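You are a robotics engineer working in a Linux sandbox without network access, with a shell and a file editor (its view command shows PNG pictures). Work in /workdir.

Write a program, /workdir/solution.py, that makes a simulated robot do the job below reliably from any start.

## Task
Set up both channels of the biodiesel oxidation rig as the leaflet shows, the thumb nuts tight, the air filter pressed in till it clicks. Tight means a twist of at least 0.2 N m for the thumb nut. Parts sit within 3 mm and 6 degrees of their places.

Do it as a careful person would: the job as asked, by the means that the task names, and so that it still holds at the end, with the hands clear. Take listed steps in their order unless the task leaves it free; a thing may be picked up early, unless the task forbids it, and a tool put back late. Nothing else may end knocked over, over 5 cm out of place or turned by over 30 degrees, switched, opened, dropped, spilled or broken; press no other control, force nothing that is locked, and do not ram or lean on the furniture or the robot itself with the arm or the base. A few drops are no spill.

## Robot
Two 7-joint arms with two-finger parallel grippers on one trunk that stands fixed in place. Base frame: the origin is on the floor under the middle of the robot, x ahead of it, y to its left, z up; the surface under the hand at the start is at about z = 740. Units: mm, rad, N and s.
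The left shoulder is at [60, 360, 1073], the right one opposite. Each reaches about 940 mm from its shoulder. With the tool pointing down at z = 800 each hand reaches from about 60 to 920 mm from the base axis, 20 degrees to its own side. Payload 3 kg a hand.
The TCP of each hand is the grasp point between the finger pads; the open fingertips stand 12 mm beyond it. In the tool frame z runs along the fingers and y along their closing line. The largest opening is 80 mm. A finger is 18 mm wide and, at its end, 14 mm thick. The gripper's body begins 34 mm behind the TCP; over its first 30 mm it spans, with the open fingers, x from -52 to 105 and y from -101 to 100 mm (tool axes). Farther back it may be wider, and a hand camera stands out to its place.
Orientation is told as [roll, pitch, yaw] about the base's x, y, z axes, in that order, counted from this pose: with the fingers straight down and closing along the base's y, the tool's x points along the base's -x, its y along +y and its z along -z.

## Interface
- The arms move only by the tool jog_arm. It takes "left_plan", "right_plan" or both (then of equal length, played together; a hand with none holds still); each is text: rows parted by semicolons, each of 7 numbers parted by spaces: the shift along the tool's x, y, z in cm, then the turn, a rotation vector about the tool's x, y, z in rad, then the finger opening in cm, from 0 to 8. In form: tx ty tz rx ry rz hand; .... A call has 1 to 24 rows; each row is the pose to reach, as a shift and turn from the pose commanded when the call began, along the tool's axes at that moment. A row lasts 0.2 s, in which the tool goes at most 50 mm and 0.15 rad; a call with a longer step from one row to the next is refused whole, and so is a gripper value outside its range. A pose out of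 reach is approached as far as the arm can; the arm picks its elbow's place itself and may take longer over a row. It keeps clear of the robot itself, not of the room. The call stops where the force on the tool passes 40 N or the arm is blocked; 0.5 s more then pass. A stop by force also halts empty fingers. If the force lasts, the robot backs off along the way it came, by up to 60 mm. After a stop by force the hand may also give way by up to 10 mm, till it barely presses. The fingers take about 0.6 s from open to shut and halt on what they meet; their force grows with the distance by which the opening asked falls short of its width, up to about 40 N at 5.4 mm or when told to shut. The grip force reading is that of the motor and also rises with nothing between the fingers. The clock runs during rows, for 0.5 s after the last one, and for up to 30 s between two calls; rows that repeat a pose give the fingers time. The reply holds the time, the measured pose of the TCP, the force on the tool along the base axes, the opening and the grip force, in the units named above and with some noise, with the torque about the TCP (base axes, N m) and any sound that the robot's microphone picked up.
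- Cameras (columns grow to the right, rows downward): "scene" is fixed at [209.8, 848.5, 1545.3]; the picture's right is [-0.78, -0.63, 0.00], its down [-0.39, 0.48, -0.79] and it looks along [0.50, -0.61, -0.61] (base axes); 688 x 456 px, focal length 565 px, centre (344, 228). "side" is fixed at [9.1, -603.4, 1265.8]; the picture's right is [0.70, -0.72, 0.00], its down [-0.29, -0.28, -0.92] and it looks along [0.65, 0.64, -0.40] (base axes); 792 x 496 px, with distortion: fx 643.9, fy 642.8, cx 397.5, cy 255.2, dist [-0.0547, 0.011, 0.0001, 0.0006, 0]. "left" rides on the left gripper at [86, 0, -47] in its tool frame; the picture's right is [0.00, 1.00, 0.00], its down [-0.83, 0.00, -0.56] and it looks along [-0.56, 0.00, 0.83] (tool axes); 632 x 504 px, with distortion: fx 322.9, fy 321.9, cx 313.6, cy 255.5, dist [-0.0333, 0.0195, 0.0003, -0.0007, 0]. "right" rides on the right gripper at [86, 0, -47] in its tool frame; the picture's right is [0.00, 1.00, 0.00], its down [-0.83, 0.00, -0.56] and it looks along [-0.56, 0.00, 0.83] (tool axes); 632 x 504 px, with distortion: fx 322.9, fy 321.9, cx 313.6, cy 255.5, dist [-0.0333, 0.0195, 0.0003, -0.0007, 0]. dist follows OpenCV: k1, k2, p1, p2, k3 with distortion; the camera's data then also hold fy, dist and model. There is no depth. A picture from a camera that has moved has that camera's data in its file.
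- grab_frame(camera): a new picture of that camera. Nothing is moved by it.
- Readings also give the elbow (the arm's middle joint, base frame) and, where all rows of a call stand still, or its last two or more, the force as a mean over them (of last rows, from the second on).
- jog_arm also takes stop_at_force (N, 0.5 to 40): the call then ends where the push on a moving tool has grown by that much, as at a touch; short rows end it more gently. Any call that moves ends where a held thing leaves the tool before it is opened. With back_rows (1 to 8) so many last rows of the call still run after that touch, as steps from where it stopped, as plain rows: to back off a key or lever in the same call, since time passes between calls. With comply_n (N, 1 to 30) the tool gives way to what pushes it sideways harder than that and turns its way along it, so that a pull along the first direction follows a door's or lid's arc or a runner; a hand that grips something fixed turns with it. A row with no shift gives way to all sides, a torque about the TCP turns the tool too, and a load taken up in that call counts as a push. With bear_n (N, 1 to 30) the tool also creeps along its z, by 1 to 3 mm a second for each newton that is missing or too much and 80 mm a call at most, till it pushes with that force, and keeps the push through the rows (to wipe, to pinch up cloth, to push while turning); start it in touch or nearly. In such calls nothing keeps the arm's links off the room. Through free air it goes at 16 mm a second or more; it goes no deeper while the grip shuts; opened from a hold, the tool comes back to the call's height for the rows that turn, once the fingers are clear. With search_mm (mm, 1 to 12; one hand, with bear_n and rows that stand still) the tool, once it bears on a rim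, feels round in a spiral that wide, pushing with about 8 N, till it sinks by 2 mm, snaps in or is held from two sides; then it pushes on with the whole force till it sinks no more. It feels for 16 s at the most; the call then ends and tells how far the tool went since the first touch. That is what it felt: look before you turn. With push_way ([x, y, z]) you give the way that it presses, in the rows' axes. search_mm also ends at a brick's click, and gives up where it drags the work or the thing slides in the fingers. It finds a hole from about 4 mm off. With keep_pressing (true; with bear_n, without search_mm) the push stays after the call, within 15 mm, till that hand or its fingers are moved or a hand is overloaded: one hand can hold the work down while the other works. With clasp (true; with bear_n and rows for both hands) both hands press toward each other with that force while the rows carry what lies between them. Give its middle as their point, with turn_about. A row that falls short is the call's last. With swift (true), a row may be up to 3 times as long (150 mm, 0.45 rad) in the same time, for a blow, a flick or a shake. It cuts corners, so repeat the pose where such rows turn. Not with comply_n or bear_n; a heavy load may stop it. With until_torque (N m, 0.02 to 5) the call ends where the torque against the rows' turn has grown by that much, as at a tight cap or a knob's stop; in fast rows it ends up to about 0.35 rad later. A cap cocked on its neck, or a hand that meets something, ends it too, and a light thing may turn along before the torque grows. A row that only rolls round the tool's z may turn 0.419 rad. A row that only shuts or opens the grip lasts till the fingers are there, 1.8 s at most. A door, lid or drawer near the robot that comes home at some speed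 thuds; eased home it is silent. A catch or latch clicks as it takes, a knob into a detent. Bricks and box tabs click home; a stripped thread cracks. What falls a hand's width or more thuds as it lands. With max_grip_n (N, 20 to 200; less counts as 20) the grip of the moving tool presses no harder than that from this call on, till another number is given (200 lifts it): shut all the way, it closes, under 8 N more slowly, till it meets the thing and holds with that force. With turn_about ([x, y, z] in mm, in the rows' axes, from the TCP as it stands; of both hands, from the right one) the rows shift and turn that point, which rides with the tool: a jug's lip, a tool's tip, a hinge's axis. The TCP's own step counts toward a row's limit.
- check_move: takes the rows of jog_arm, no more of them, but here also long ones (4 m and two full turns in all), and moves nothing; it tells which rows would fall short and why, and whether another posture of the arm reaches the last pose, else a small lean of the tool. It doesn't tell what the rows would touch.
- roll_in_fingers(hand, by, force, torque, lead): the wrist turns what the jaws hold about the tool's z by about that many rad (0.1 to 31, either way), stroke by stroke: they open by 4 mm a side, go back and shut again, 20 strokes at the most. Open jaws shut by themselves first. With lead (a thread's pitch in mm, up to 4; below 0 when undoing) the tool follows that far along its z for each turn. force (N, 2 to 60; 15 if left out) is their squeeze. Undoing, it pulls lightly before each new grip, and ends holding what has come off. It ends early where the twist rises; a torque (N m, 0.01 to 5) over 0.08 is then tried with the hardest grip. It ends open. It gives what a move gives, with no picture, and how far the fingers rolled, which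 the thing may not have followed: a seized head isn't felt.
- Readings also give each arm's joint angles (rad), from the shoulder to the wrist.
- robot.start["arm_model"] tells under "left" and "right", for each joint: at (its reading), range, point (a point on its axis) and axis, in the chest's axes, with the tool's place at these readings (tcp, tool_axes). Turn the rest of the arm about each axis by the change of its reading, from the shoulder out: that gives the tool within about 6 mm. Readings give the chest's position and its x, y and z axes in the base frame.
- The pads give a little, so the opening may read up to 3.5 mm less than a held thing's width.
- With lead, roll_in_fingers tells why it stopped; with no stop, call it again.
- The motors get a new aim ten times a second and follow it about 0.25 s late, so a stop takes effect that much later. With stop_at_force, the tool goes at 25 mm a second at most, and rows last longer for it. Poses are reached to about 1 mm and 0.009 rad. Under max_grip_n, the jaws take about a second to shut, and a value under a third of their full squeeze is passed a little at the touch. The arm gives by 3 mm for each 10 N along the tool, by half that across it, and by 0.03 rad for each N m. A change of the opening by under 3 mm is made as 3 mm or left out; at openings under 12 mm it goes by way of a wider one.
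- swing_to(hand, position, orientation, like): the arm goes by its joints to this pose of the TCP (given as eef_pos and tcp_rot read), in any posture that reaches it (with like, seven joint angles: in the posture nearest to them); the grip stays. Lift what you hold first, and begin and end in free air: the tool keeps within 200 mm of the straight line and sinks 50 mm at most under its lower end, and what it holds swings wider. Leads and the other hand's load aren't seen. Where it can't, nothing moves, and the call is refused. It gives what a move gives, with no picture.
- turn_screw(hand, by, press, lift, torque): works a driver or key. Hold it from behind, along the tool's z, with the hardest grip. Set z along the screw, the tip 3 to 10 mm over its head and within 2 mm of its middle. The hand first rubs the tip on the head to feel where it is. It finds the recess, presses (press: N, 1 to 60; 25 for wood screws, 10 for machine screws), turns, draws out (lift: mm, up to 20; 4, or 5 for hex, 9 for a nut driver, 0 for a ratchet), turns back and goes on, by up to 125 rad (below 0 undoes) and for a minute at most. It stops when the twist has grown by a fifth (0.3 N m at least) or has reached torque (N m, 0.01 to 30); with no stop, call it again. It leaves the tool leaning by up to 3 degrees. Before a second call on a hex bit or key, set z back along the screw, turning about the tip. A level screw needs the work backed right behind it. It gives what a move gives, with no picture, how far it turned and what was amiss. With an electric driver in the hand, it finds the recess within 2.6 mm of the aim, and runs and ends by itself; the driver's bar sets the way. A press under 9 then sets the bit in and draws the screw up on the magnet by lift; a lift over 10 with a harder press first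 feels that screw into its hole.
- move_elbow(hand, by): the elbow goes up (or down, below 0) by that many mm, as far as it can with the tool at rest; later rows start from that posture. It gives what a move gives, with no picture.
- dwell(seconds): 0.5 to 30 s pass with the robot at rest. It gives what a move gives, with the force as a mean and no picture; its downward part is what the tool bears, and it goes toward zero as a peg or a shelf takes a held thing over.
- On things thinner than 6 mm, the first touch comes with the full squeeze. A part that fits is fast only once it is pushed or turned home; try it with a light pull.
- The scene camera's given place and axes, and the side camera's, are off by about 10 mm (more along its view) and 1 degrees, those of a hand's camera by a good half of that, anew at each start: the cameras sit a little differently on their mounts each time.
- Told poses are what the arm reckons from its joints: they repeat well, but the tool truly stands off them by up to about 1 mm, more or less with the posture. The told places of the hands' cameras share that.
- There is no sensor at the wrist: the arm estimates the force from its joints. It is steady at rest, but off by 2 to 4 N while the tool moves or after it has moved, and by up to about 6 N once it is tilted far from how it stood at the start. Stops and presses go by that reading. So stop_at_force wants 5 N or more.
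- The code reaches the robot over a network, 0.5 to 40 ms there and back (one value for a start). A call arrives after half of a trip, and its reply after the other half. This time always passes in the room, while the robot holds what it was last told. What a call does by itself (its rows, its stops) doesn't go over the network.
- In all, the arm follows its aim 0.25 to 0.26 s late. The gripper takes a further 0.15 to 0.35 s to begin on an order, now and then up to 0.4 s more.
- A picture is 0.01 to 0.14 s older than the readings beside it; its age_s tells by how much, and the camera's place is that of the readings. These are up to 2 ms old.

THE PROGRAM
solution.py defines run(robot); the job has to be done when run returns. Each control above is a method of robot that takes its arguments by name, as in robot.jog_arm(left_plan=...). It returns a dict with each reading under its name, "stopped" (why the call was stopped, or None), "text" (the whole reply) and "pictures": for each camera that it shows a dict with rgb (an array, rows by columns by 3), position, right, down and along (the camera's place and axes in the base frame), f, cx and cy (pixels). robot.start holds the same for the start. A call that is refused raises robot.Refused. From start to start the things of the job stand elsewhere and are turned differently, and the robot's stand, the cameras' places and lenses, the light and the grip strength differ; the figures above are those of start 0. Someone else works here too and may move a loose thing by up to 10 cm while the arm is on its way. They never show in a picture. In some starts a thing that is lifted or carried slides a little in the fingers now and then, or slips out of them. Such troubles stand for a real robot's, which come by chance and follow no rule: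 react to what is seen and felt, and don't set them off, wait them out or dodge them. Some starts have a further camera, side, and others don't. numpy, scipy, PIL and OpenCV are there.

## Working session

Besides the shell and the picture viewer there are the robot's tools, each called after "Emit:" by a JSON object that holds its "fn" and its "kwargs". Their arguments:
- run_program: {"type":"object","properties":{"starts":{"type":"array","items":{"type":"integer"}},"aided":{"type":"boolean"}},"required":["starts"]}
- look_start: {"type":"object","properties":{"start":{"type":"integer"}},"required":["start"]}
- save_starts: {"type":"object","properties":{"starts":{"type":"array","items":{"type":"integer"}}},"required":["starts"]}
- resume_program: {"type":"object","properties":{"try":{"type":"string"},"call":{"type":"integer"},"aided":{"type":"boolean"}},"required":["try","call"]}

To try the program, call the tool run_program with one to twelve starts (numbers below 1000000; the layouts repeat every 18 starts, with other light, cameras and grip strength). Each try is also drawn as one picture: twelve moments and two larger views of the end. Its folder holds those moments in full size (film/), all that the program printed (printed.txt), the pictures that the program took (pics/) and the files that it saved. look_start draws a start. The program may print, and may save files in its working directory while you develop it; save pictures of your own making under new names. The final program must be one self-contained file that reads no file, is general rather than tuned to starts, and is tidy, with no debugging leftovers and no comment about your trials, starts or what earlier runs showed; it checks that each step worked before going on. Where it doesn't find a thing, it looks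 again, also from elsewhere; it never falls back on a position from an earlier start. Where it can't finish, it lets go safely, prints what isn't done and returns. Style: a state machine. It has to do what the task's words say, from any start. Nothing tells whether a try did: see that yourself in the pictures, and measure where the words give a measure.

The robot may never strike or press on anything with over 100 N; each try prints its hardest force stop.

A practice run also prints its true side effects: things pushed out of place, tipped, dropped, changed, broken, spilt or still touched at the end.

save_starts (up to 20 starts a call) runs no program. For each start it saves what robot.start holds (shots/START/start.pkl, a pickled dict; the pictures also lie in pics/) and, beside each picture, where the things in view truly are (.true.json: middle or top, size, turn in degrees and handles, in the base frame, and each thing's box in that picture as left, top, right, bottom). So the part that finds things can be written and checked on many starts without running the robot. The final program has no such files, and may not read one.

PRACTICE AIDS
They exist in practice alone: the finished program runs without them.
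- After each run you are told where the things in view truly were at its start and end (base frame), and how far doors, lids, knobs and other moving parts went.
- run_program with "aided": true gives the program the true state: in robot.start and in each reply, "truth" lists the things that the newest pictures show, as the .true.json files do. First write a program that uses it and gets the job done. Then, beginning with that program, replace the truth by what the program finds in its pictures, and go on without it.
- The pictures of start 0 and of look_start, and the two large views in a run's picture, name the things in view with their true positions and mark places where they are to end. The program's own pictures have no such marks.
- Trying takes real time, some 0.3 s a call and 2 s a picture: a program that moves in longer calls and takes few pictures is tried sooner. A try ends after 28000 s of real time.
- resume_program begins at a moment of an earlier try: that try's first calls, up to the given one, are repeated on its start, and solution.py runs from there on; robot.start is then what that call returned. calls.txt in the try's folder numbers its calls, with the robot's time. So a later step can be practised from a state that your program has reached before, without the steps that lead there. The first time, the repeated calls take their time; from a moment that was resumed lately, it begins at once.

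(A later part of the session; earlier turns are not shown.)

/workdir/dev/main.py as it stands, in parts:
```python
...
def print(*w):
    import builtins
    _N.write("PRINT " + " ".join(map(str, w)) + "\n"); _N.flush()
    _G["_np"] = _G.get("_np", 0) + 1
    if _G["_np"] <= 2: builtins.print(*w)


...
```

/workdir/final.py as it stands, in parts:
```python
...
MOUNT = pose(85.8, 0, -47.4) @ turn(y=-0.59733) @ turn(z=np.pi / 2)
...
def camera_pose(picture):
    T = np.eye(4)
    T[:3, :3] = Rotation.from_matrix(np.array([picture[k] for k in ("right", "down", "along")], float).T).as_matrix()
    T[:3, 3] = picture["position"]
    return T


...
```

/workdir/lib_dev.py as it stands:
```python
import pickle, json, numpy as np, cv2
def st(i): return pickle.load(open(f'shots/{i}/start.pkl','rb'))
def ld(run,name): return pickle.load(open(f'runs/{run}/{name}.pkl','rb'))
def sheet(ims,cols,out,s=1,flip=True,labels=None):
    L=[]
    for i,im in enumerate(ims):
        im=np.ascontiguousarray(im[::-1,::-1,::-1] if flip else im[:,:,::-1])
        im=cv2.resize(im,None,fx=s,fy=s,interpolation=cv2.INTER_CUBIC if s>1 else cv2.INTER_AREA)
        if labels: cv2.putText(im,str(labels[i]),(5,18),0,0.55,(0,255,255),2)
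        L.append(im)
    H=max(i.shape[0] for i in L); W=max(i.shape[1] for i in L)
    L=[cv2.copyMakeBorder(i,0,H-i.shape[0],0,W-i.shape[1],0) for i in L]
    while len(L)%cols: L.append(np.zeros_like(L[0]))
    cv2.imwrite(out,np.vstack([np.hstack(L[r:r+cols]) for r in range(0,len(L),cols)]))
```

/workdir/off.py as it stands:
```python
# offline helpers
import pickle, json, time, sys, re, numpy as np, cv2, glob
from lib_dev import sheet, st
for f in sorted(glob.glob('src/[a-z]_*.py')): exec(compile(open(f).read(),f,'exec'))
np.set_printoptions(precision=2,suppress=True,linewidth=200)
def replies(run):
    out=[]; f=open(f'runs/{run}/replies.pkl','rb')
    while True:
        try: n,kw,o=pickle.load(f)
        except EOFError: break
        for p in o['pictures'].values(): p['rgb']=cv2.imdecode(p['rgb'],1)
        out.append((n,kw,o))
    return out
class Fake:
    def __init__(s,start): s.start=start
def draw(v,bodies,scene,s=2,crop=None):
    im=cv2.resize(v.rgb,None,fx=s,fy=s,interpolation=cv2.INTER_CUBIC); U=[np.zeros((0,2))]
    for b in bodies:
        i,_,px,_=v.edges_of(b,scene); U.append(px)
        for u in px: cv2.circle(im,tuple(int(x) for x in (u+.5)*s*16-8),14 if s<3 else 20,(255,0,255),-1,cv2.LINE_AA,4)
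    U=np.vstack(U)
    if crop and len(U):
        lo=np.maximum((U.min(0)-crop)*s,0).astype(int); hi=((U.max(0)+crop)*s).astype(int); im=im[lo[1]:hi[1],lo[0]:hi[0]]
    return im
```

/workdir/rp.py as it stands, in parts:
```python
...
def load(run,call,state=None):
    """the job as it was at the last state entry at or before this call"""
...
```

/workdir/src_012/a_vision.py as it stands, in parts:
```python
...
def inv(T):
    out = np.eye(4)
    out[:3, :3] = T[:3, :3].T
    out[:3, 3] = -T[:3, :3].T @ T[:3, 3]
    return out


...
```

```bash
cd /workdir && sed -n 1576,2176p solution.py
```

```text
# ---------------------------------------------------------------- the job

CHANNELS = {1: " of channel A", -1: " of channel B", 0: ""}
STEPS = [("filter", 0), ("probe", 0), ("sleeve", -1), ("sleeve", 1), ("tube", -1), ("tube", 1), ("cup", 1), ("cup", -1),
         ("cover", -1), ("cover", 1), ("head", 1), ("head", -1), ("nut", -1), ("nut", 1), ("lance", -1), ("lance", 1),
         ("electrode", 1), ("electrode", -1), ("bridge", 1), ("bridge", -1)]
THREAD_PITCH = 1.25
NUT_TORQUE = 0.45
SEATED = 2.5
MOST_SETBACKS = 14
BETWEEN_HANDS = (-120, -50, 0)    # a place in front of the rig that both hands reach


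class Job:
    """The state machine. Each state is a method that returns the next one.

    Once:           find_rig > calibrate > search
    For each step:  choose > approach > grasp > carry > align > (thread) > insert > release > check
    For a nut:      ... > insert > engage > tighten > check
    On the way:     press (the filter), move_aside (a neighbour), present > take_over (a fallen part),
                    draw_out (a leaning one), reseat, put_back
    After a mishap: recover or back_off > search
    At the end:     finish
    """

    def __init__(self, robot):
        self.robot = robot
        self.arms = {side: Arm(robot, name) for side, name in ((1, "left"), (-1, "right"))}
        self.arm = self.arms[1]
        self.bench = None
        self.todo = list(STEPS)
        self.setbacks = 0
        self.part = self.hold = None
        self.held = None    # the held part's pose in the tool's frame
        self.origin = None  # where the held part can be put back
        self.spot = None    # where a missing part is looked for first

    def run(self):
        state = self.find_rig
        while state:
            try:
                state = state()
            except Slipped:
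                state = self.retry(self.recover)
            except (Blocked, self.robot.Refused):
                state = self.retry(self.back_off)
        for name, side in self.todo:
            print("Not done: the %s%s" % (KINDS[name].title, CHANNELS[side]))

    def retry(self, state):
        """Count a setback. Returns the state to go on with, or the way out once a step has had too many."""
        self.setbacks += 1
        if self.setbacks <= MOST_SETBACKS:
            return state
        return self.finish if self.setbacks <= MOST_SETBACKS + 2 else None

    # ---- moving and looking

    def use(self, arm):
        """Make this the working arm, with the other one out of its way."""
        self.rest(self.arms[-arm.side])
        self.arm = arm

    def rest(self, arm):
        parked = tool_pose(arm.shoulder + (380, 110 * arm.side, -20))
        if np.linalg.norm((arm.goal - parked)[:3, 3]) > 30:
            self.travel(arm, parked)
            arm.raise_elbow()

    def travel(self, arm, target, opening=None):
        """Go up, over all that stands in the way, and down to the target; the fingers move only on high."""
        arm.local = arm.frame
        load = Body(self.part.shape, self.held) if self.held is not None and arm is self.arm else None
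        points = obstacles(self.bench.scene(self.part if load else None))
        corners = plan_way(arm, target, points, opening or arm.opening, load)
        if opening is not None:
            if opening > arm.opening and len(corners) > 1:
                arm.move(corners.pop(0))
            arm.opening = opening
        arm.move(*corners, step=35 if load else 48)

    def look(self, arm, hosts=()):
        """A picture, with its place set right by the fixed things in it."""
        view = arm.look()
        if self.held is not None and arm is self.arm:
            self.part.T = view.T @ inv(arm.mount) @ self.held
        unknowns = [Unknown([view], ARM_PLAY)]
        unknowns += [Unknown([host], (0.5, 0.5, 0.2, 0.003, 0.003, 0.02)) for host in hosts]
        fit([view], [self.bench.rig] + self.bench.racks + list(hosts), unknowns, self.bench.scene(), (4, 2.5, 2, 1.5))
        arm.trust(view)
        return view

    # ---- states: getting to know the bench

    def first_views(self):
        """Views of the room's middle: those of the start, then new ones."""
        for arm in self.arms.values():
            yield arm.view_of(self.robot.start["pictures"][arm.name])
        for x, yaw in ((500, -0.3), (620, -0.7), (420, 0)):
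            for arm in self.arms.values():
                arm.move(tool_pose((x, 200 * arm.side, 1080), yaw * arm.side))
                yield arm.look()

    def find_rig(self):
        """Find roughly where the rig stands."""
        turns = [pose(yaw=a) for a in np.arange(-0.48, 0.5, 0.06)]
        places = [(x, y, BENCH) for x in range(560, 900, 100) for y in range(-300, 301, 100)]
        for view in self.first_views():
            for share, rig in seek([view], SHAPES["rig"], [], places, turns, 52, 6, (10, 10, 10, 0.03, 0.03, 0.05)):
                if share > 0.65:
                    self.bench = Bench(Body(SHAPES["rig"], pose(*rig.T[:2, 3], BENCH, yaw_of(rig.T))))
                    return self.calibrate
        return self.finish

    def calibrate(self):
        """Learn from views of the rig how each camera sits, and look over the bench with it."""
        rig, looks = self.bench.rig, []
        for side, arm in self.arms.items():
            self.use(arm)
            sightings = self.sight_rig(arm)
            if len(sightings) < 3:
                return self.retry(self.calibrate)
            told = arm.calibrate(sightings)
            if side == 1:
                rig.T = told
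            arm.frame = arm.local = rig.T @ inv(told)
            views = [sightings[-1][0]]
            views[0].T = arm.frame @ views[0].T
            for x, y in ((-140, 200), (-120, 330)):
                self.travel(arm, rig.T @ tool_pose((x, y * side, 250)))
                views.append(self.look(arm))
            places = [apply(rig.T, (x, y * side, 0)) for x in range(-200, 101, 60) for y in range(-60, 540, 60)]
            self.bench.find_racks(views[1:], places)
            looks.append((views, places))
        for name in LOOSE:
            self.bench.add_standing(name, looks, 2)
        self.spot = rig.T[:3, 3]
        return self.search

    def sight_rig(self, arm):
        """Views from several sides, each with the rig as that view alone places it."""
        rig, sightings = self.bench.rig, []
        spot = apply(rig.T, (-5, 25 * arm.side, 70))
        ahead = arm.azimuth(spot)
        for back, distance, yaw, pitch in ((0, 250, ahead + 1.4 * arm.side, 0), (0, 240, ahead, -0.45),
                                           (0, 250, ahead - 1.4 * arm.side, 0), (50, 290, 0, 0)):
            self.travel(arm, facing(spot - (back, 0, 0), distance + 7 * self.setbacks, yaw, pitch))
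            view = arm.look()
            found = seek([view], rig.shape, [], [rig.T[:3, 3]], [pose(yaw=yaw_of(rig.T))], 42, 3,
                         (10, 10, 10, 0.03, 0.03, 0.03), heights=np.arange(-30, 31, 6))
            sightings += [(view, body) for share, body in found if share > 0.6]
        return sightings

    def views_of(self, spot):
        """Views of a spot on the bench from up to three sides."""
        arm, views = self.arms[1 if spot[1] > 0 else -1], []
        for yaw in (0, 1.3, -1.3):
            tool = facing(spot, 240, arm.azimuth(spot) + yaw)
            while clearance(obstacles(self.bench.scene()), tool, hand_boxes(WIDE_OPEN)) < 20:
                tool = raised(tool, 10)
            if arm.spare_reach(tool) > 0:
                self.use(arm)
                self.travel(arm, tool)
                views.append(self.look(arm))
        return views

    def search(self):
        """Look at one place after another till no part is missing."""
        bench, step = self.bench, self.todo[0]
        spots = [bench.below(apply(bench.rig.T, (x, y, 0))) for x in (-120, 40) for y in range(-525, 526, 150)]
        spots.sort(key=lambda spot: np.linalg.norm(spot - self.spot))
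        for spot in [self.spot] + spots[:4] + [self.spot] + spots[4:]:
            if not bench.missing():
                break
            views = self.views_of(spot)
            bench.find_racks(views, places_round(spot, 120))
            bench.strike_gone(views, 0.8)
            for name in bench.missing():
                bench.add_missing(name, views, spot, step, spot is self.spot)
        return self.choose if bench.free(step[0]) else self.finish

    def miss(self):
        """The part is not where it should be."""
        self.spot = self.bench.below(self.part.middle)
        if self.part in self.bench.parts:
            self.bench.parts.remove(self.part)
        return self.retry(self.search)

    # ---- states: taking a part

    def plan(self, arms, hands=(), patches=()):
        """The best hold of these arms for bringing the part to its seat, else nearer to that end; or None."""
        part, hold, scene, rig = self.part, None, self.bench.scene(self.part), self.bench.rig.T
        crowd, points = obstacles(scene + list(hands)), obstacles(scene + list(patches))
        name, side = next(step for step in self.todo + STEPS if step[0] == part.name)
        seat = raised(self.bench.seat(name, side), part.kind.short)
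        for arm in arms if self.todo[0][0] == name and not part.fallen else ():
            hold = plan_hold(arm, part.kind, part.T, seat, crowd, points, hold.merit + 1 if hold else -9) or hold
        if part.askew and self.setbacks % 4 == 1:    # where rescues fail, it may do better elsewhere
            hold = hold or plan_aside(arms, part, rig, 0, crowd, points)
        if part.askew:
            return hold or plan_rescue(arms, part, crowd) or plan_aside(arms, part, rig, 0, crowd, points)
        if hold or name not in LOOSE:
            return hold
        able = [arm for arm in self.arms.values() if plan_hold(arm, part.kind, seat, seat, points, points)]

        def is_handy(spot):
            return any(arm.reaches(spot[:3, 3]) and plan_hold(arm, part.kind, spot, seat, points, points)
                       for arm in able)

        hold = plan_aside(arms, part, rig, yaw_of(seat), crowd, points, is_handy)
        return plan_aside(arms, part, rig, yaw_of(seat), crowd, points) if hands and not hold else hold

    def options(self, wanted):
        """The wanted parts, then the loose ones that may be in their way; each with the patches to keep free."""
        yield from ((part, []) for part in wanted)
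        centres = [wanted[0].middle]
        if not self.arms[1].reaches(wanted[0].middle):
            centres.insert(0, apply(self.bench.rig.T, BETWEEN_HANDS))
        for centre in centres:
            distances = {part: np.linalg.norm(part.middle - centre)
                         for part in self.bench.free(*LOOSE) if part not in wanted}
            for part in sorted(distances, key=distances.get):
                if distances[part] < NEAR:
                    yield part, [no_go(centre)]

    def choose(self):
        """Pick the part and the hold for the next step; if it is hemmed in, a neighbour to move aside."""
        if not self.todo:
            return self.finish
        name, side = self.todo[0]
        wanted = sorted(self.bench.free(name), key=lambda part: -side * part.T[1, 3])
        if not wanted:
            return self.retry(self.search)
        if self.bench.is_jammed(wanted[0]):
            return self.finish
        for self.part, patches in self.options(wanted):
            near = side if side and not patches else 1 if self.part.T[1, 3] > 0 else -1
            self.hold = self.plan([self.arms[near], self.arms[-near]], patches=patches)
            if self.hold:
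                self.use(self.hold.arm)
                return self.approach
        self.part = wanted[0]
        return self.miss

    def way_out(self):
        """The direction from which the hand comes to the part, and in which it draws it out."""
        return self.part.T[:3, 2] if self.part.askew and self.hold.aim == "seat" else UP

    def approach(self):
        """Go over the part and make sure that it and its neighbours are where they were."""
        arm, part, hold, bench = self.arm, self.part, self.hold, self.bench
        over = pose(*50 * self.way_out()) @ hold.take
        over[2, 3] = max(over[2, 3], BENCH + TALLEST_LOOSE + 20)
        self.travel(arm, over, min(hold.width + 16, WIDE_OPEN))
        view = self.look(arm)
        before, known = part.T, list(bench.parts)
        if not bench.locate(part, view):
            return self.miss
        bench.review(view, part.T[:3, 3])
        if bench.parts != known:
            self.spot = bench.below(part.middle)
            return self.retry(self.search)
        take = part.T @ inv(before) @ hold.take
        if np.linalg.norm((take - hold.take)[:3, 3]) > 3:
            return self.retry(self.choose)
        hold.take = take
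        return self.grasp

    def close_on(self, arm, hold, scene, spread):
        """Go the last bit to the hold and shut the fingers. Returns the part's pose in the tool's frame, or None."""
        part, near, opening = self.part, arm.goal, arm.opening
        there = not arm.move(hold.take, step=6, stop_at_force=8) or np.linalg.norm((arm.tool - hold.take)[:3, 3]) < 2.5
        if there:
            arm.grip(0)
        if not there or abs(arm.gap + 1 - hold.width) > (8 if hold.aim == "aside" else 3):
            arm.grip(opening)
            arm.move(near)
            return None
        view = self.look(arm)
        pushed = Unknown([part], spread, room_axes(part, arm.tool[:3, 3]))
        fit([view], [part], [pushed], scene + [part], (8, 5, 3, 2, 1.5))
        arm.load = arm.gap
        return inv(view.T @ inv(arm.mount)) @ part.T

    def grasp(self):
        """Come down on the part and take it, if the fingers stop at its width."""
        arm, part, hold = self.arm, self.part, self.hold
        arm.opening = min(hold.width + hold.room, WIDE_OPEN)
        way = self.way_out()
        arm.move(pose(*way * (((apply(part.T, part.shape.skin) - hold.take[:3, 3]) @ way).max() + 18)) @ hold.take)
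        lean = 0.02 * (part.name not in LOOSE or lean_of(part.T) > 0.01)
        self.held = self.close_on(arm, hold, self.bench.scene(part), (1, 1, 0.1 + 0.4 * part.askew, lean, lean, 0.05))
        if self.held is None:
            return self.retry(self.approach)
        self.origin = part.T
        if part.askew:
            return self.draw_out
        if hold.aim == "aside":
            return self.move_aside
        if np.linalg.norm(self.off_seat()[:2]) < 2.5 and self.off_seat()[2] < part.kind.entries[0]:
            hold.put = hold.take
            return self.insert
        return self.carry

    def draw_out(self):
        """Pull a fallen or leaning part out slowly, as it may be caught."""
        arm, part = self.arm, self.part
        if self.hold.aim == "seat":
            self.origin = self.bench.berth(part, arm)
        if arm.move(pose(*40 * (UP if part.kind.flat else self.way_out())) @ arm.goal, step=5, stop_at_force=30):
            self.let_go(TAKE)
            return self.miss
        return {"seat": self.carry, "aside": self.move_aside, "over": self.present}[self.hold.aim]

    def present(self):
        """Hold a fallen part out to the other hand, its top first."""
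        meeting = apply(self.bench.rig.T, (-150, 0, 245)) * (1, 0, 1)
        tilt = min(np.pi - lean_of(self.held), np.pi / 2)
        self.travel(self.arm, tool_pose(meeting, -self.arm.side * np.pi / 2, -tilt))
        self.see_held()
        return self.take_over

    def take_over(self):
        """The other hand takes the part by its usual grip."""
        giver, taker, part = self.arm, self.arms[-self.arm.side], self.part
        scene = self.bench.scene(part) + [hand_body(giver)]
        hold = self.plan([taker], scene[-1:])
        if hold is None:
            return self.retry(self.put_back)
        grip, held = inv(part.T) @ hold.take, None
        taker.local, taker.opening = taker.frame, min(hold.width + TAKE, WIDE_OPEN)
        taker.move(part.T @ pose(z=110) @ grip, part.T @ pose(z=35) @ grip)
        view, shifts = self.look(taker), grid(4, 1.3, np.linspace(-4, 4, 7))
        share = refit(view, part, scene + [part], shifts, (1.5, 1.5, 1.5, 0.02, 0.02, 0.02), hold.take[:3, 3])
        if share > part.least_share - 0.1:
            hold.take = part.T @ grip
            taker.move(part.T @ pose(z=28) @ grip)
            held = self.close_on(taker, hold, scene, (0.7, 0.7, 0.7, 0.02, 0.02, 0.02))
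        if held is None:
            taker.move(part.T @ pose(z=110) @ grip)
            self.rest(taker)
            return self.retry(self.put_back if self.setbacks % 2 else self.present)
        giver.load = None
        giver.grip(self.hold.width + 14)
        self.arm, self.hold, self.held = taker, hold, held
        self.origin = self.bench.berth(part, taker)
        giver.move(giver.goal @ pose(z=-90), step=20)
        self.rest(giver)
        return self.move_aside if hold.aim == "aside" else self.carry

    def move_aside(self):
        """Put the held part on the free spot that was planned for it."""
        self.set_down(self.hold.put)
        if not self.part.askew:
            self.part.T = pose(*self.part.T[:2, 3], BENCH, yaw_of(self.part.T))
        return self.retry(self.choose)

    def put_back(self):
        """Put the held part down, to take it anew. One that has swung comes level on the bench."""
        tool = self.origin @ inv(self.held)
        self.set_down(tool_pose(tool[:3, 3], heading(tool)) if self.has_swung() else tool)
        self.part.T = self.origin
        return self.choose

    def set_down(self, tool):
        self.travel(self.arm, raised(tool, 15 if self.part.name in LOOSE else 50))
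        self.arm.move(raised(tool, -2), step=2, stop_at_force=8)
        self.let_go(TAKE)

    def let_go(self, room):
        arm = self.arm
        self.part.T, self.hold.put = arm.tool @ self.held, arm.tool
        self.held = arm.load = None
        arm.grip(self.hold.width + room)
        arm.move(raised(arm.goal, 45), step=15)

    # ---- states: bringing it home

    def home(self):
        """The tool's pose that brings the held part to its seat."""
        seat = self.bench.seat(*self.todo[0])
        if self.part.kind.facings:
            seats = [seat, seat @ pose(yaw=np.pi)] if self.part.name == "bridge" else [seat]
            tools = [T @ inv(self.held) for T in seats]
            return min(tools, key=lambda T: abs(wrap(heading(T) - heading(self.hold.put))))
        return seat @ pose(yaw=heading(self.hold.put) - heading(seat @ inv(self.held))) @ inv(self.held)

    def off_seat(self):
        return (self.arm.tool @ self.held - self.home() @ self.held)[:3, 3]

    def has_swung(self):
        """Whether a flat part has swung in the fingers by more than the hand may lean to make up for it."""
        return self.part.kind.flat and self.hold.aim == "seat" and lean_of(DOWN @ self.held) > 0.15

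    def see_held(self, hosts=()):
        """Find in a new picture how the part sits in the fingers; it may have slid there."""
        part, others = self.part, self.bench.scene(self.part)
        view = self.look(self.arm, hosts)
        tool = view.T @ inv(self.arm.mount)
        part.T = tool @ self.held
        shifts = np.array([x * tool[:3, 0] - z * UP for x in np.arange(-3, 3.1, 0.75) for z in np.arange(-3, 15, 0.75)])
        swings = np.arange(-0.6, 0.61, 0.025)
        swung = [Body(part.shape, tool @ turn(y=a) @ self.held) for a in swings]
        scores = np.array([edge_match([view], body, others, shifts, 1) for body in swung])
        scores -= 0.05 * np.abs(shifts @ tool[:3, 0]) + np.minimum(0.8 * np.abs(swings), 0.12)[:, None]
        k, n = np.unravel_index(scores.argmax(), scores.shape)
        slid = Body(part.shape, pose(*shifts[n]) @ swung[k].T)
        shares, turns = [], (0.005, 0.04, 0.03) if part.kind.flat else (0.005, 0.015, 0.01)
        for body, spread in ((part, (0.4, 0.3, 0.4, 0.005, 0.01, 0.01)), (slid, (0.3, 0.3, 1, *turns))):
            unknown = Unknown([body], spread, inv(body.T) @ tool)
            shares += list(fit([view], [body], [unknown], others + [body], (4, 2.5, 2, 1.5))[0])
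        if shares[1] > shares[0] + 0.1:
            part.T = slid.T
        self.held = inv(tool) @ part.T

    def carry(self):
        """Bring the part over its seat."""
        self.travel(self.arm, raised(self.home(), self.part.kind.entries[0] + 12))
        return self.align

    def align(self):
        """Line the part up with its seat, by a picture of both."""
        self.see_held(self.bench.hosts(*self.todo[0]))
        if self.has_swung():
            return self.retry(self.put_back)
        self.arm.move(raised(self.home(), self.part.kind.entries[0] + 4))
        if self.off_seat()[2] > self.part.kind.entries[0] + 10:
            return self.retry(self.put_back)
        return self.thread if self.part.name in EARED else self.insert

    def thread(self):
        """Circle down onto the stud, so that the ear finds it before the plate can swing in the fingers."""
        top, home = self.part.kind.entries[0] + 0.5, self.home()
        angles = np.arange(24) * np.pi / 3
        self.arm.play([pose(0.8 * np.cos(a), 0.8 * np.sin(a), top - a / (2 * np.pi)) @ home for a in angles])
        return self.insert

    def lower(self, home):
        """Go down the seat's axis till something is felt, slowly wherever the part enters something."""
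        kind = self.part.kind
        height, bottom, poses = self.arm.goal[2, 3] - home[2, 3], kind.short or -5, []
        while height > bottom:
            ahead = [height - mark - 2.5 for mark in kind.entries + (0,) if height > mark - 2.5]
            height = max(height - np.clip(min(ahead, default=0), 1.5, 25), bottom)
            poses.append(raised(home, height))
        self.arm.play(poses, stop_at_force=8)

    def insert(self):
        """Lower the part into its seat, and feel for the way wherever it catches."""
        arm, part, kind, aside = self.arm, self.part, self.part.kind, np.zeros(2)
        enough = kind.entries[0] + 1 if part.name == "nut" else kind.short + SEATED
        for nudge in (2, -2, 4, -4, 0):
            self.lower(pose(*aside) @ self.home())
            if not -3 < self.off_seat()[2] < enough:
                self.see_held()
            left, held = self.off_seat()[2], self.held
            if left < enough or self.has_swung():
                break
            if left > 100:    # a leg that long would swing in the fingers if it were dragged
                aside = apply(pose(yaw=heading(arm.tool) + 0.8 * self.setbacks), (nudge, 0, 0))[:2]
                arm.move(raised(arm.goal, 4), raised(pose(*aside) @ self.home(), kind.entries[0] + 4))
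                continue
            arm.play([arm.goal] * 2, bear_n=10, search_mm=min(4 + self.setbacks, 7), push_way=list(-arm.tool[2, :3]))
            if self.off_seat()[2] > max(enough, 5) or kind.flat:
                self.see_held()
            if self.off_seat()[2] > max(left - 1.5, enough) or lean_of(inv(held) @ self.held) > 0.05:
                break
            aside = self.off_seat()[:2]
        if -3 < self.off_seat()[2] < max(enough, 5) and not (kind.flat and lean_of(arm.tool @ self.held) > 0.08):
            return self.engage if part.name == "nut" else self.release
        arm.move(raised(arm.goal, kind.entries[0] + 12 - self.off_seat()[2]), step=10)
        return self.retry(self.put_back if self.has_swung() or self.setbacks % 4 == 3 else self.carry)

    def engage(self):
        """Start the nut's thread without letting go, and try it with a light pull."""
        arm = self.arm
        left = arm.winding(arm.goal) - arm.easy_heading(arm.goal) + 2.4    # of the wrist's turn
        for angle in (max(1.8 - left, 0), -np.clip(left, 1.8, 2.8)):
            nut, angles = arm.goal @ self.held, np.linspace(0, angle, int(abs(angle) / 0.13) + 3)
            arm.play([nut @ pose(yaw=a) @ inv(self.held) for a in angles], bear_n=5, until_torque=NUT_TORQUE)
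        rest = arm.tool
        arm.play([raised(rest, height) for height in (1.5, 3, 4.5, 6, 6)], stop_at_force=10)
        if arm.tool[2, 3] > rest[2, 3] + 3.5:
            return self.retry(self.carry)
        arm.play([rest] * 2)
        arm.load = None
        arm.grip(self.hold.width + TAKE)
        return self.tighten

    def tighten(self):
        """Run the nut down its stud till the twist is reached."""
        arm, tight, height = self.arm, False, self.off_seat()[2]
        self.held = inv(tool_pose(self.part.kind.grip))
        while not tight and height > -9:
            self.hold.put = arm.tool
            arm.move(raised(self.home(), max(height, 0)))
            arm.read(self.robot.roll_in_fingers(hand=arm.name, by=15, force=15, torque=NUT_TORQUE, lead=THREAD_PITCH))
            arm.resync()
            if arm.gap < self.hold.width / 2:
                raise Slipped
            tight = "rose to the torque" in arm.reply["text"]
            height -= max(arm.reply["fingers rolled"], 4) * THREAD_PITCH / (2 * np.pi)
        self.let_go(TAKE)
        return self.check if tight else self.miss

    def release(self):
        """Leave the part in its seat."""
        self.let_go(LET_GO)
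        return self.press if self.part.name == "filter" else self.check

    def press(self):
        """Push the filter in with the shut fingertips till it clicks."""
        part, points = self.part, obstacles(self.bench.scene(self.part))
        part.T = self.bench.seat(*self.todo[0])
        top = apply(part.T, (0, 0, part.shape.hi[2] + 12))
        options = [(arm, tool_pose(top, yaw)) for arm in self.arms.values() for yaw in np.arange(-3.1, 3.1, 0.05)]
        arm, tool = max(options, key=lambda option: rate(*option, 60, hand_boxes(0), points))
        self.use(arm)
        self.travel(arm, raised(tool, 40), 0.0)
        height = self.height_in_seat()
        if height is None or height > 9:
            return self.miss
        arm.heard = ""
        arm.move(raised(tool, 14))
        arm.move(raised(tool, -3), step=1.5, stop_at_force=6)
        arm.play([arm.goal] * 10, bear_n=28)
        if not clicked(arm.heard):
            arm.play([raised(tool, -depth) for depth in range(1, 17)])
        arm.move(raised(tool, 40))
        return self.check if clicked(arm.heard) else self.retry(self.press)

    def height_in_seat(self):
        """How high a new picture shows the part standing in its seat; None if it isn't there."""
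        part, seat, view = self.part, self.bench.seat(*self.todo[0]), self.look(self.arm)
        if part.name == "bridge" and abs(wrap(yaw_of(part.T) - yaw_of(seat))) > np.pi / 2:
            seat = seat @ pose(yaw=np.pi)
        shifts = np.outer(np.arange(-1.5, 15, 0.75), UP)
        scores = edge_match([view], Body(part.shape, seat), self.bench.scene(part), shifts, 1)
        part.T = pose(*shifts[(scores - 0.01 * np.abs(shifts[:, 2])).argmax()]) @ seat
        spread = 1.5, 1.5, 1.5, 0.02, 0.02, 0.05 * bool(part.kind.facings)
        (share,), _ = fit([view], [part], [Unknown([part], spread)], self.bench.scene())
        off = untwist(inv(seat) @ part.T)
        there = share > part.least_share and np.linalg.norm(off[:2]) < 3 and np.linalg.norm(off[3:]) < 0.09
        return off[2] if there else None

    def check(self):
        """Tick the step off only if a new picture shows the part at home."""
        part, left = self.part, self.part.T
        height = self.height_in_seat()
        if height is None:
            return self.miss
        if height > (1.2 if part.name == "nut" else SEATED):
            self.hold.take = pose(*(part.T - left)[:3, 3]) @ self.hold.put
            return self.retry(self.press if part.name == "filter" else self.reseat)
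        part.T = pose(*part.T[:2, 3], self.bench.seat(*self.todo[0])[2, 3], yaw_of(part.T))
        part.step, self.setbacks = self.todo.pop(0), 0
        return self.choose

    def reseat(self):
        """Take hold again of a part that stands high in its seat."""
        self.arm.move(raised(self.hold.take, 28))
        self.held = self.close_on(self.arm, self.hold, self.bench.scene(self.part), (1, 1, 0.5, 0.02, 0.02, 0.03))
        return self.miss if self.held is None else self.insert

    # ---- states: after a mishap, and at the end

    def recover(self):
        """The part has slipped out of the fingers."""
        self.part.T, self.held = self.arm.tool @ self.held, None
        for arm in self.arms.values():
            arm.load = None
        return self.miss

    def back_off(self):
        """The arm has met something."""
        self.arm.play([raised(self.arm.goal, height) for height in (10, 25, 45)])
        if self.held is not None:
            again = {"seat": self.carry, "aside": self.move_aside, "over": self.put_back}[self.hold.aim]
            return self.put_back if self.setbacks % 3 == 0 else again
        if self.spot is None:
            return self.find_rig
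        return self.search if self.todo else self.finish

    def finish(self):
        """Put back what is held, and take the hands away."""
        if self.held is not None and self.arm.gap > 5:
            self.put_back()
        self.held = self.arm.load = None
        if self.bench:
            self.rest(self.arm)
        return None


def clicked(sounds):
    return "snap" in sounds or "click" in sounds


def run(robot):
    Job(robot).run()
```

```bash
cd /workdir && cat > seq.py <<'E'
import sys,glob,json
from off import *
for r in sys.argv[1:]:
    r=r.replace('.','_start'); out=[]
    for f in sorted(glob.glob(f'runs/{r}/pics/*t.json'))[14:]:
        p=json.load(open(f)); T=camera_pose(p)@inv(MOUNT); n=f.split('/')[-1]
        out.append('%d%s(%d,%d,%d)'%(int(n[:3]),n[4].upper(),*T[:3,3]))
    print(r,' '.join(out))
E
python3 seq.py 040.137 040.136 040.131 040.140 040.132
```

```text
040_start137 35R(757,-321,881) 39R(756,-321,832) 43R(774,48,870) 54L(774,51,892) 60L(774,52,874) 64R(757,-264,858) 68R(756,-265,808) 71R(686,50,870) 77R(686,49,866) 81R(678,-156,850) 86R(678,-157,800) 88R(723,7,867) 94R(724,7,855) 98L(672,297,848) 102L(673,299,800) 105L(723,94,866) 111L(724,94,854) 113L(772,349,907) 118L(774,349,857) 120L(725,10,931) 126L(724,10,909) 129L(775,409,906) 134L(775,408,857) 136L(724,93,930) 142L(724,94,909) 145L(589,403,853) 150L(590,404,803) 152L(725,169,877) 158L(724,170,902) 161R(606,-322,855) 165R(605,-322,804) 168R(723,-68,880) 173R(724,-67,904) 176R(598,-197,830) 181R(598,-196,756) 183R(724,-67,913) 188R(725,-67,878) 190R(724,-67,874) 195R(724,-67,918) 198L(588,319,829) 202L(588,320,756) 205L(724,168,913) 209L(725,169,878) 212L(723,169,874) 216L(723,169,918) 219L(555,138,830) 223L(555,138,757) 226L(725,94,914) 230L(725,94,887) 232L(725,94,886) 235L(725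,94,932) 239R(557,-73,829) 243R(557,-72,757) 245R(723,7,913) 252R(723,6,928) 254R(635,-14,831) 258R(634,-14,756) 260R(724,-28,920) 280R(724,-27,942) 283L(610,58,829) 287L(611,60,755) 289L(725,128,919) 309L(724,129,942) 311L(779,260,936) 315L(780,260,886) 317L(749,17,1034) 322L(749,17,963) 324L(778,302,935) 328L(780,302,886) 330L(748,87,1035) 334L(748,87,931) 339L(749,87,964) 342R(757,-160,878) 346R(757,-160,828) 348R(724,176,968) 353R(723,176,938) 356R(756,-210,874) 361R(755,-210,823) 363R(724,-76,961) 368R(724,-77,937) 370R(806,-191,870) 374R(806,-190,820) 376R(722,125,944) 381R(722,126,964) 385R(807,-290,870) 389R(806,-290,820) 393R(723,-27,944) 398R(724,-28,964)
040_start136 35R(757,-320,881) 39R(757,-320,831) 43R(776,49,868) 54L(774,48,892) 60L(773,49,874) 64R(758,-267,857) 68R(758,-266,808) 71R(687,48,868) 77R(687,49,866) 81R(698,-160,849) 86R(698,-160,799) 88R(725,6,867) 94R(725,7,854) 98L(683,242,849) 102L(684,243,799) 106L(635,251,916) 108L(662,198,915) 111L(679,290,915) 115L(671,405,830) 119L(670,404,761) 124L(620,397,915) 126L(660,352,915) 129L(654,447,916) 132L(602,364,830) 135L(589,345,830) 140L(589,345,758) 148L(649,524,829) 150L(597,506,915) 152L(644,469,915) 155L(618,561,915) 158L(647,528,829) 162L(646,527,760) 166L(569,355,915) 169L(605,306,915) 171L(606,401,916) 174L(597,359,829) 176L(543,366,915) 178L(579,319,916) 180L(578,414,916) 184L(594,365,829) 188L(594,366,765) 192L(575,0,985) 195R(576,-24,1047) 199R(576,-13,1013) 210L(644,-151,849) 214L(645,-151,800) 216L(725,91,867) 221L(725,90,855) 224L(775,345,907) 228L(774,345,857) 230L(724,5,930) 235L(724,6,909) 238L(773,406,907) 243L(773,406,857) 245L(724,90,931) 250L(724,90,909) 253L(593,425,854) 258L(592,426,803) 260L(725,165,878) 265L(724,165,904) 268R(675,-308,853) 272R(675,-308,804) 275R(724,-67,878) 280R(725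,-67,904) 282R(589,-208,830) 286R(589,-208,757) 288R(726,-68,914) 293R(726,-68,879) 295R(724,-68,875) 299R(726,-68,919) 302L(566,317,829) 306L(565,315,756) 308L(724,165,913) 315L(724,164,918) 318L(575,202,829) 322L(575,202,757) 329L(605,278,829) 333L(605,278,757) 335L(724,90,914) 339L(724,89,887) 341L(723,90,887) 344L(723,90,932) 348L(724,90,886) 350L(724,89,886) 353L(724,90,885) 356L(724,89,930) 360L(724,90,885) 362L(724,90,885) 364L(724,90,882) 368L(725,90,927) 371R(593,-63,829) 375R(593,-63,757) 382R(606,-180,829) 386R(606,-180,757) 388R(724,8,912) 392R(725,8,889) 394R(727,9,883) 397R(727,9,928) 400R(552,66,829) 404R(552,66,755) 406R(725,-26,919) 428R(725,-27,940) 431L(598,125,830) 435L(598,125,756) 437L(724,126,920) 455L(724,125,940) 458L(780,256,937) 462L(780,257,886) 464L(749,14,1035) 468L(750,13,1026) 471L(752,14,1026) 474L(748,13,1026) 477L(753,13,936) 479L(746,13,928) 483L(749,13,968) 485L(780,298,937) 489L(780,298,886) 491L(749,83,1035) 494L(749,83,930) 499L(749,83,964) 503R(755,-159,876) 507R(758,-159,828) 509R(726,176,967) 514R(726,176,942) 517R(760,-211,874) 521R(758,-210,824) 523R(725,-75,963) 528R(725,-75,937) 530R(807,-191,869) 534R(807,-190,819) 536R(726,124,944) 541R(726,125,962) 546R(808,-290,868) 550R(807,-290,819) 553R(726,-27,944) 558R(725,-27,963)
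040_start131 35R(757,-321,882) 39R(757,-320,832) 43R(775,48,870) 54L(775,50,893) 60L(775,51,876) 64R(758,-265,859) 68R(757,-267,809) 71R(687,48,870) 77R(687,49,862) 81R(702,-169,850) 86R(702,-169,800) 88R(724,6,867) 94R(725,7,854) 99L(695,230,849) 104L(695,231,799) 106L(724,92,866) 112L(725,93,854) 114L(775,348,907) 119L(774,348,857) 121L(725,8,930) 127L(724,9,909) 130L(774,408,908) 135L(773,408,857) 137L(724,93,931) 143L(724,93,909) 146L(663,322,854) 151L(663,322,803) 153L(724,168,878) 159L(724,168,903) 162R(653,-292,853) 166R(654,-292,804) 170R(605,-299,916) 172R(646,-342,915) 174R(635,-248,916) 177R(655,-293,854) 181R(655,-293,803) 183R(724,-68,878) 189R(724,-68,903) 192R(619,-196,831) 196R(618,-196,756) 199R(725,-68,914) 203R(725,-68,879) 206R(724,-68,874) 210R(724,-67,919) 213L(583,349,829) 217L(583,349,756) 220L(725,169,912) 224L(725,169,878) 227L(724,169,873) 231L(727,169,917) 233L(573,187,830) 237L(574,189,756) 240L(725,92,914) 244L(725,92,886) 246L(725,93,882) 251L(725,93,927) 254R(567,-45,830) 258R(567,-45,756) 260R(724,6,914) 265R(725,7,886) 267R(725,6,882) 271R(725,7,923) 273R(580,74,830) 278R(581,74,756) 282L(537,98,915) 284L(546,40,915) 286L(592,124,916) 290R(581,73,829) 294R(581,74,755) 296R(725,-28,918) 316R(724,-27,942) 319L(631,129,829) 323L(631,129,756) 325L(725,129,921) 344L(724,128,942) 346L(780,258,936) 350L(781,258,886) 352L(751,15,1034) 355L(751,16,936) 360L(752,16,970) 362L(781,302,936) 366L(781,301,886) 369L(729,306,915) 371L(761,254,915) 374L(769,350,916) 376L(781,325,852) 380L(781,325,802) 389L(585,309,831) 391L(516,344,915) 393L(550,294,915) 395L(553,389,915) 397L(585,330,830) 401L(585,329,753) 404L(574,1,984) 406R(572,-8,1054) 410R(575,-8,1018) 416R(749,84,1035) 421R(749,84,964) 424R(757,-161,877) 428R(756,-161,828) 430R(726,175,966) 435R(726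,176,941) 438R(758,-211,875) 442R(757,-211,823) 444R(724,-75,962) 450R(724,-76,937) 452R(806,-191,869) 456R(806,-191,819) 458R(725,125,945) 463R(726,125,962) 467R(806,-291,869) 471R(805,-291,819) 474R(725,-27,943) 479R(725,-27,963)
040_start140 35R(757,-320,881) 39R(756,-320,831) 43R(775,49,868) 54L(776,50,892) 60L(775,51,875) 64R(758,-265,858) 68R(757,-266,807) 71R(687,49,868) 77R(686,49,861) 81R(697,-169,850) 83R(650,-183,916) 86R(698,-217,916) 88R(671,-126,916) 91R(640,-125,850) 95R(640,-125,800) 98R(724,8,867) 103R(724,8,854) 107L(667,304,849) 111L(666,304,799) 114L(726,92,867) 119L(725,92,855) 122L(778,347,908) 126L(776,348,858) 128L(727,8,932) 134L(726,8,911) 138L(775,408,907) 142L(775,408,857) 144L(726,93,930) 150L(725,93,908) 153L(608,405,852) 157L(607,405,803) 160L(725,167,878) 165L(725,168,903) 168R(686,-304,854) 173R(684,-303,803) 175R(725,-65,878) 181R(724,-65,903) 183R(595,-222,830) 187R(592,-221,756) 190R(543,-225,915) 193R(590,-260,915) 195R(564,-169,916) 197R(619,-232,829) 202R(618,-231,757) 204R(726,-67,914) 208R(725,-67,879) 211R(724,-66,875) 215R(723,-66,920) 218L(576,287,829) 222L(576,287,756) 225L(726,167,913) 229L(726,167,877) 231L(725,167,874) 236L(725,167,919) 239L(563,141,830) 243L(563,141,756) 246L(515,173,916) 249L(530,115,915) 251L(567,203,915) 253L(585,166,830) 257L(584,166,756) 264L(607,281,829) 268L(607,281,756) 270L(726,92,913) 275L(726,92,889) 277L(724,92,886) 279L(725,92,886) 282L(725,92,882) 286L(725,92,922) 289R(639,-56,828) 293R(639,-55,756) 300R(606,-180,829) 304R(606,-181,756) 306R(725,8,912) 310R(725,7,886) 312R(724,7,886) 315R(725,6,931) 318R(560,-6,829) 322R(561,-6,756) 324R(725,-26,920) 343R(724,-27,942) 346L(551,48,829) 350L(552,47,755) 352L(726,126,919) 371L(726,127,942) 373L(781,258,936) 377L(781,259,886) 379L(751,15,1035) 384L(751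,16,964) 386L(781,301,936) 390L(781,301,886) 392L(752,85,1035) 397L(750,85,965) 401R(757,-159,877) 405R(757,-160,827) 407R(725,175,966) 412R(725,175,941) 415R(759,-210,872) 419R(757,-210,823) 421R(724,-75,962) 426R(724,-75,936) 428R(807,-190,869) 432R(807,-190,818) 435R(724,126,943) 440R(725,126,963) 444R(807,-290,870) 448R(806,-290,820) 451R(723,-27,945) 456R(724,-27,963)
040_start132 35R(758,-318,882) 39R(756,-319,833) 43R(774,51,869) 54L(776,51,892) 60L(776,50,875) 64R(756,-262,858) 68R(756,-263,808) 71R(685,52,869) 77R(686,51,866) 81R(659,-179,850) 85R(658,-179,799) 88R(724,10,866) 94R(724,9,855) 98L(693,241,849) 103L(694,242,800) 106L(726,92,867) 112L(727,92,855) 115L(775,347,907) 119L(776,348,857) 122L(726,9,931) 127L(726,9,909) 131L(777,408,908) 135L(777,408,858) 138L(727,92,931) 143L(727,92,905) 147L(616,427,853) 151L(617,427,803) 153L(725,168,878) 159L(726,168,903) 162R(683,-289,854) 167R(683,-290,805) 170R(680,-86,976) 172R(732,-113,976) 175R(694,-27,976) 178R(720,-44,976) 180R(773,-71,976) 182R(732,13,976) 185R(718,-185,916) 187R(765,-222,916) 189R(741,-130,915) 192R(684,-290,854) 196R(682,-289,804) 198R(724,-65,878) 204R(725,-65,904) 206R(586,-258,830) 210R(584,-258,756) 212R(725,-66,913) 219R(725,-64,919) 222L(615,343,829) 226L(615,343,757) 229L(726,167,914) 235L(726,167,920) 238L(619,230,829) 243L(618,230,757) 249L(608,281,829) 253L(608,281,756) 256L(726,92,913) 262L(726,93,927) 265R(555,-43,829) 270R(555,-42,758) 272R(724,9,915) 276R(724,9,888) 278R(725,9,887) 281R(725,9,932) 283R(549,98,829) 288R(550,99,756) 290R(724,-25,919) 309R(725,-26,943) 312L(601,149,829) 316L(602,149,755) 318L(726,127,919) 337L(726,127,943) 339L(782,258,935) 343L(782,259,886) 345L(751,16,1035) 350L(751,16,964) 352L(781,301,936) 356L(783,300,886) 358L(752,86,1035) 364L(752,86,965) 367R(757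,-158,877) 371R(757,-158,827) 373R(723,176,965) 378R(725,176,941) 381R(758,-208,874) 385R(757,-208,823) 387R(725,-73,963) 393R(725,-73,938) 395R(807,-189,870) 399R(807,-188,820) 401R(723,127,945) 406R(725,127,964) 410R(807,-289,870) 414R(806,-288,820) 417R(724,-24,945) 420R(725,-25,931) 426R(724,-25,964)
```

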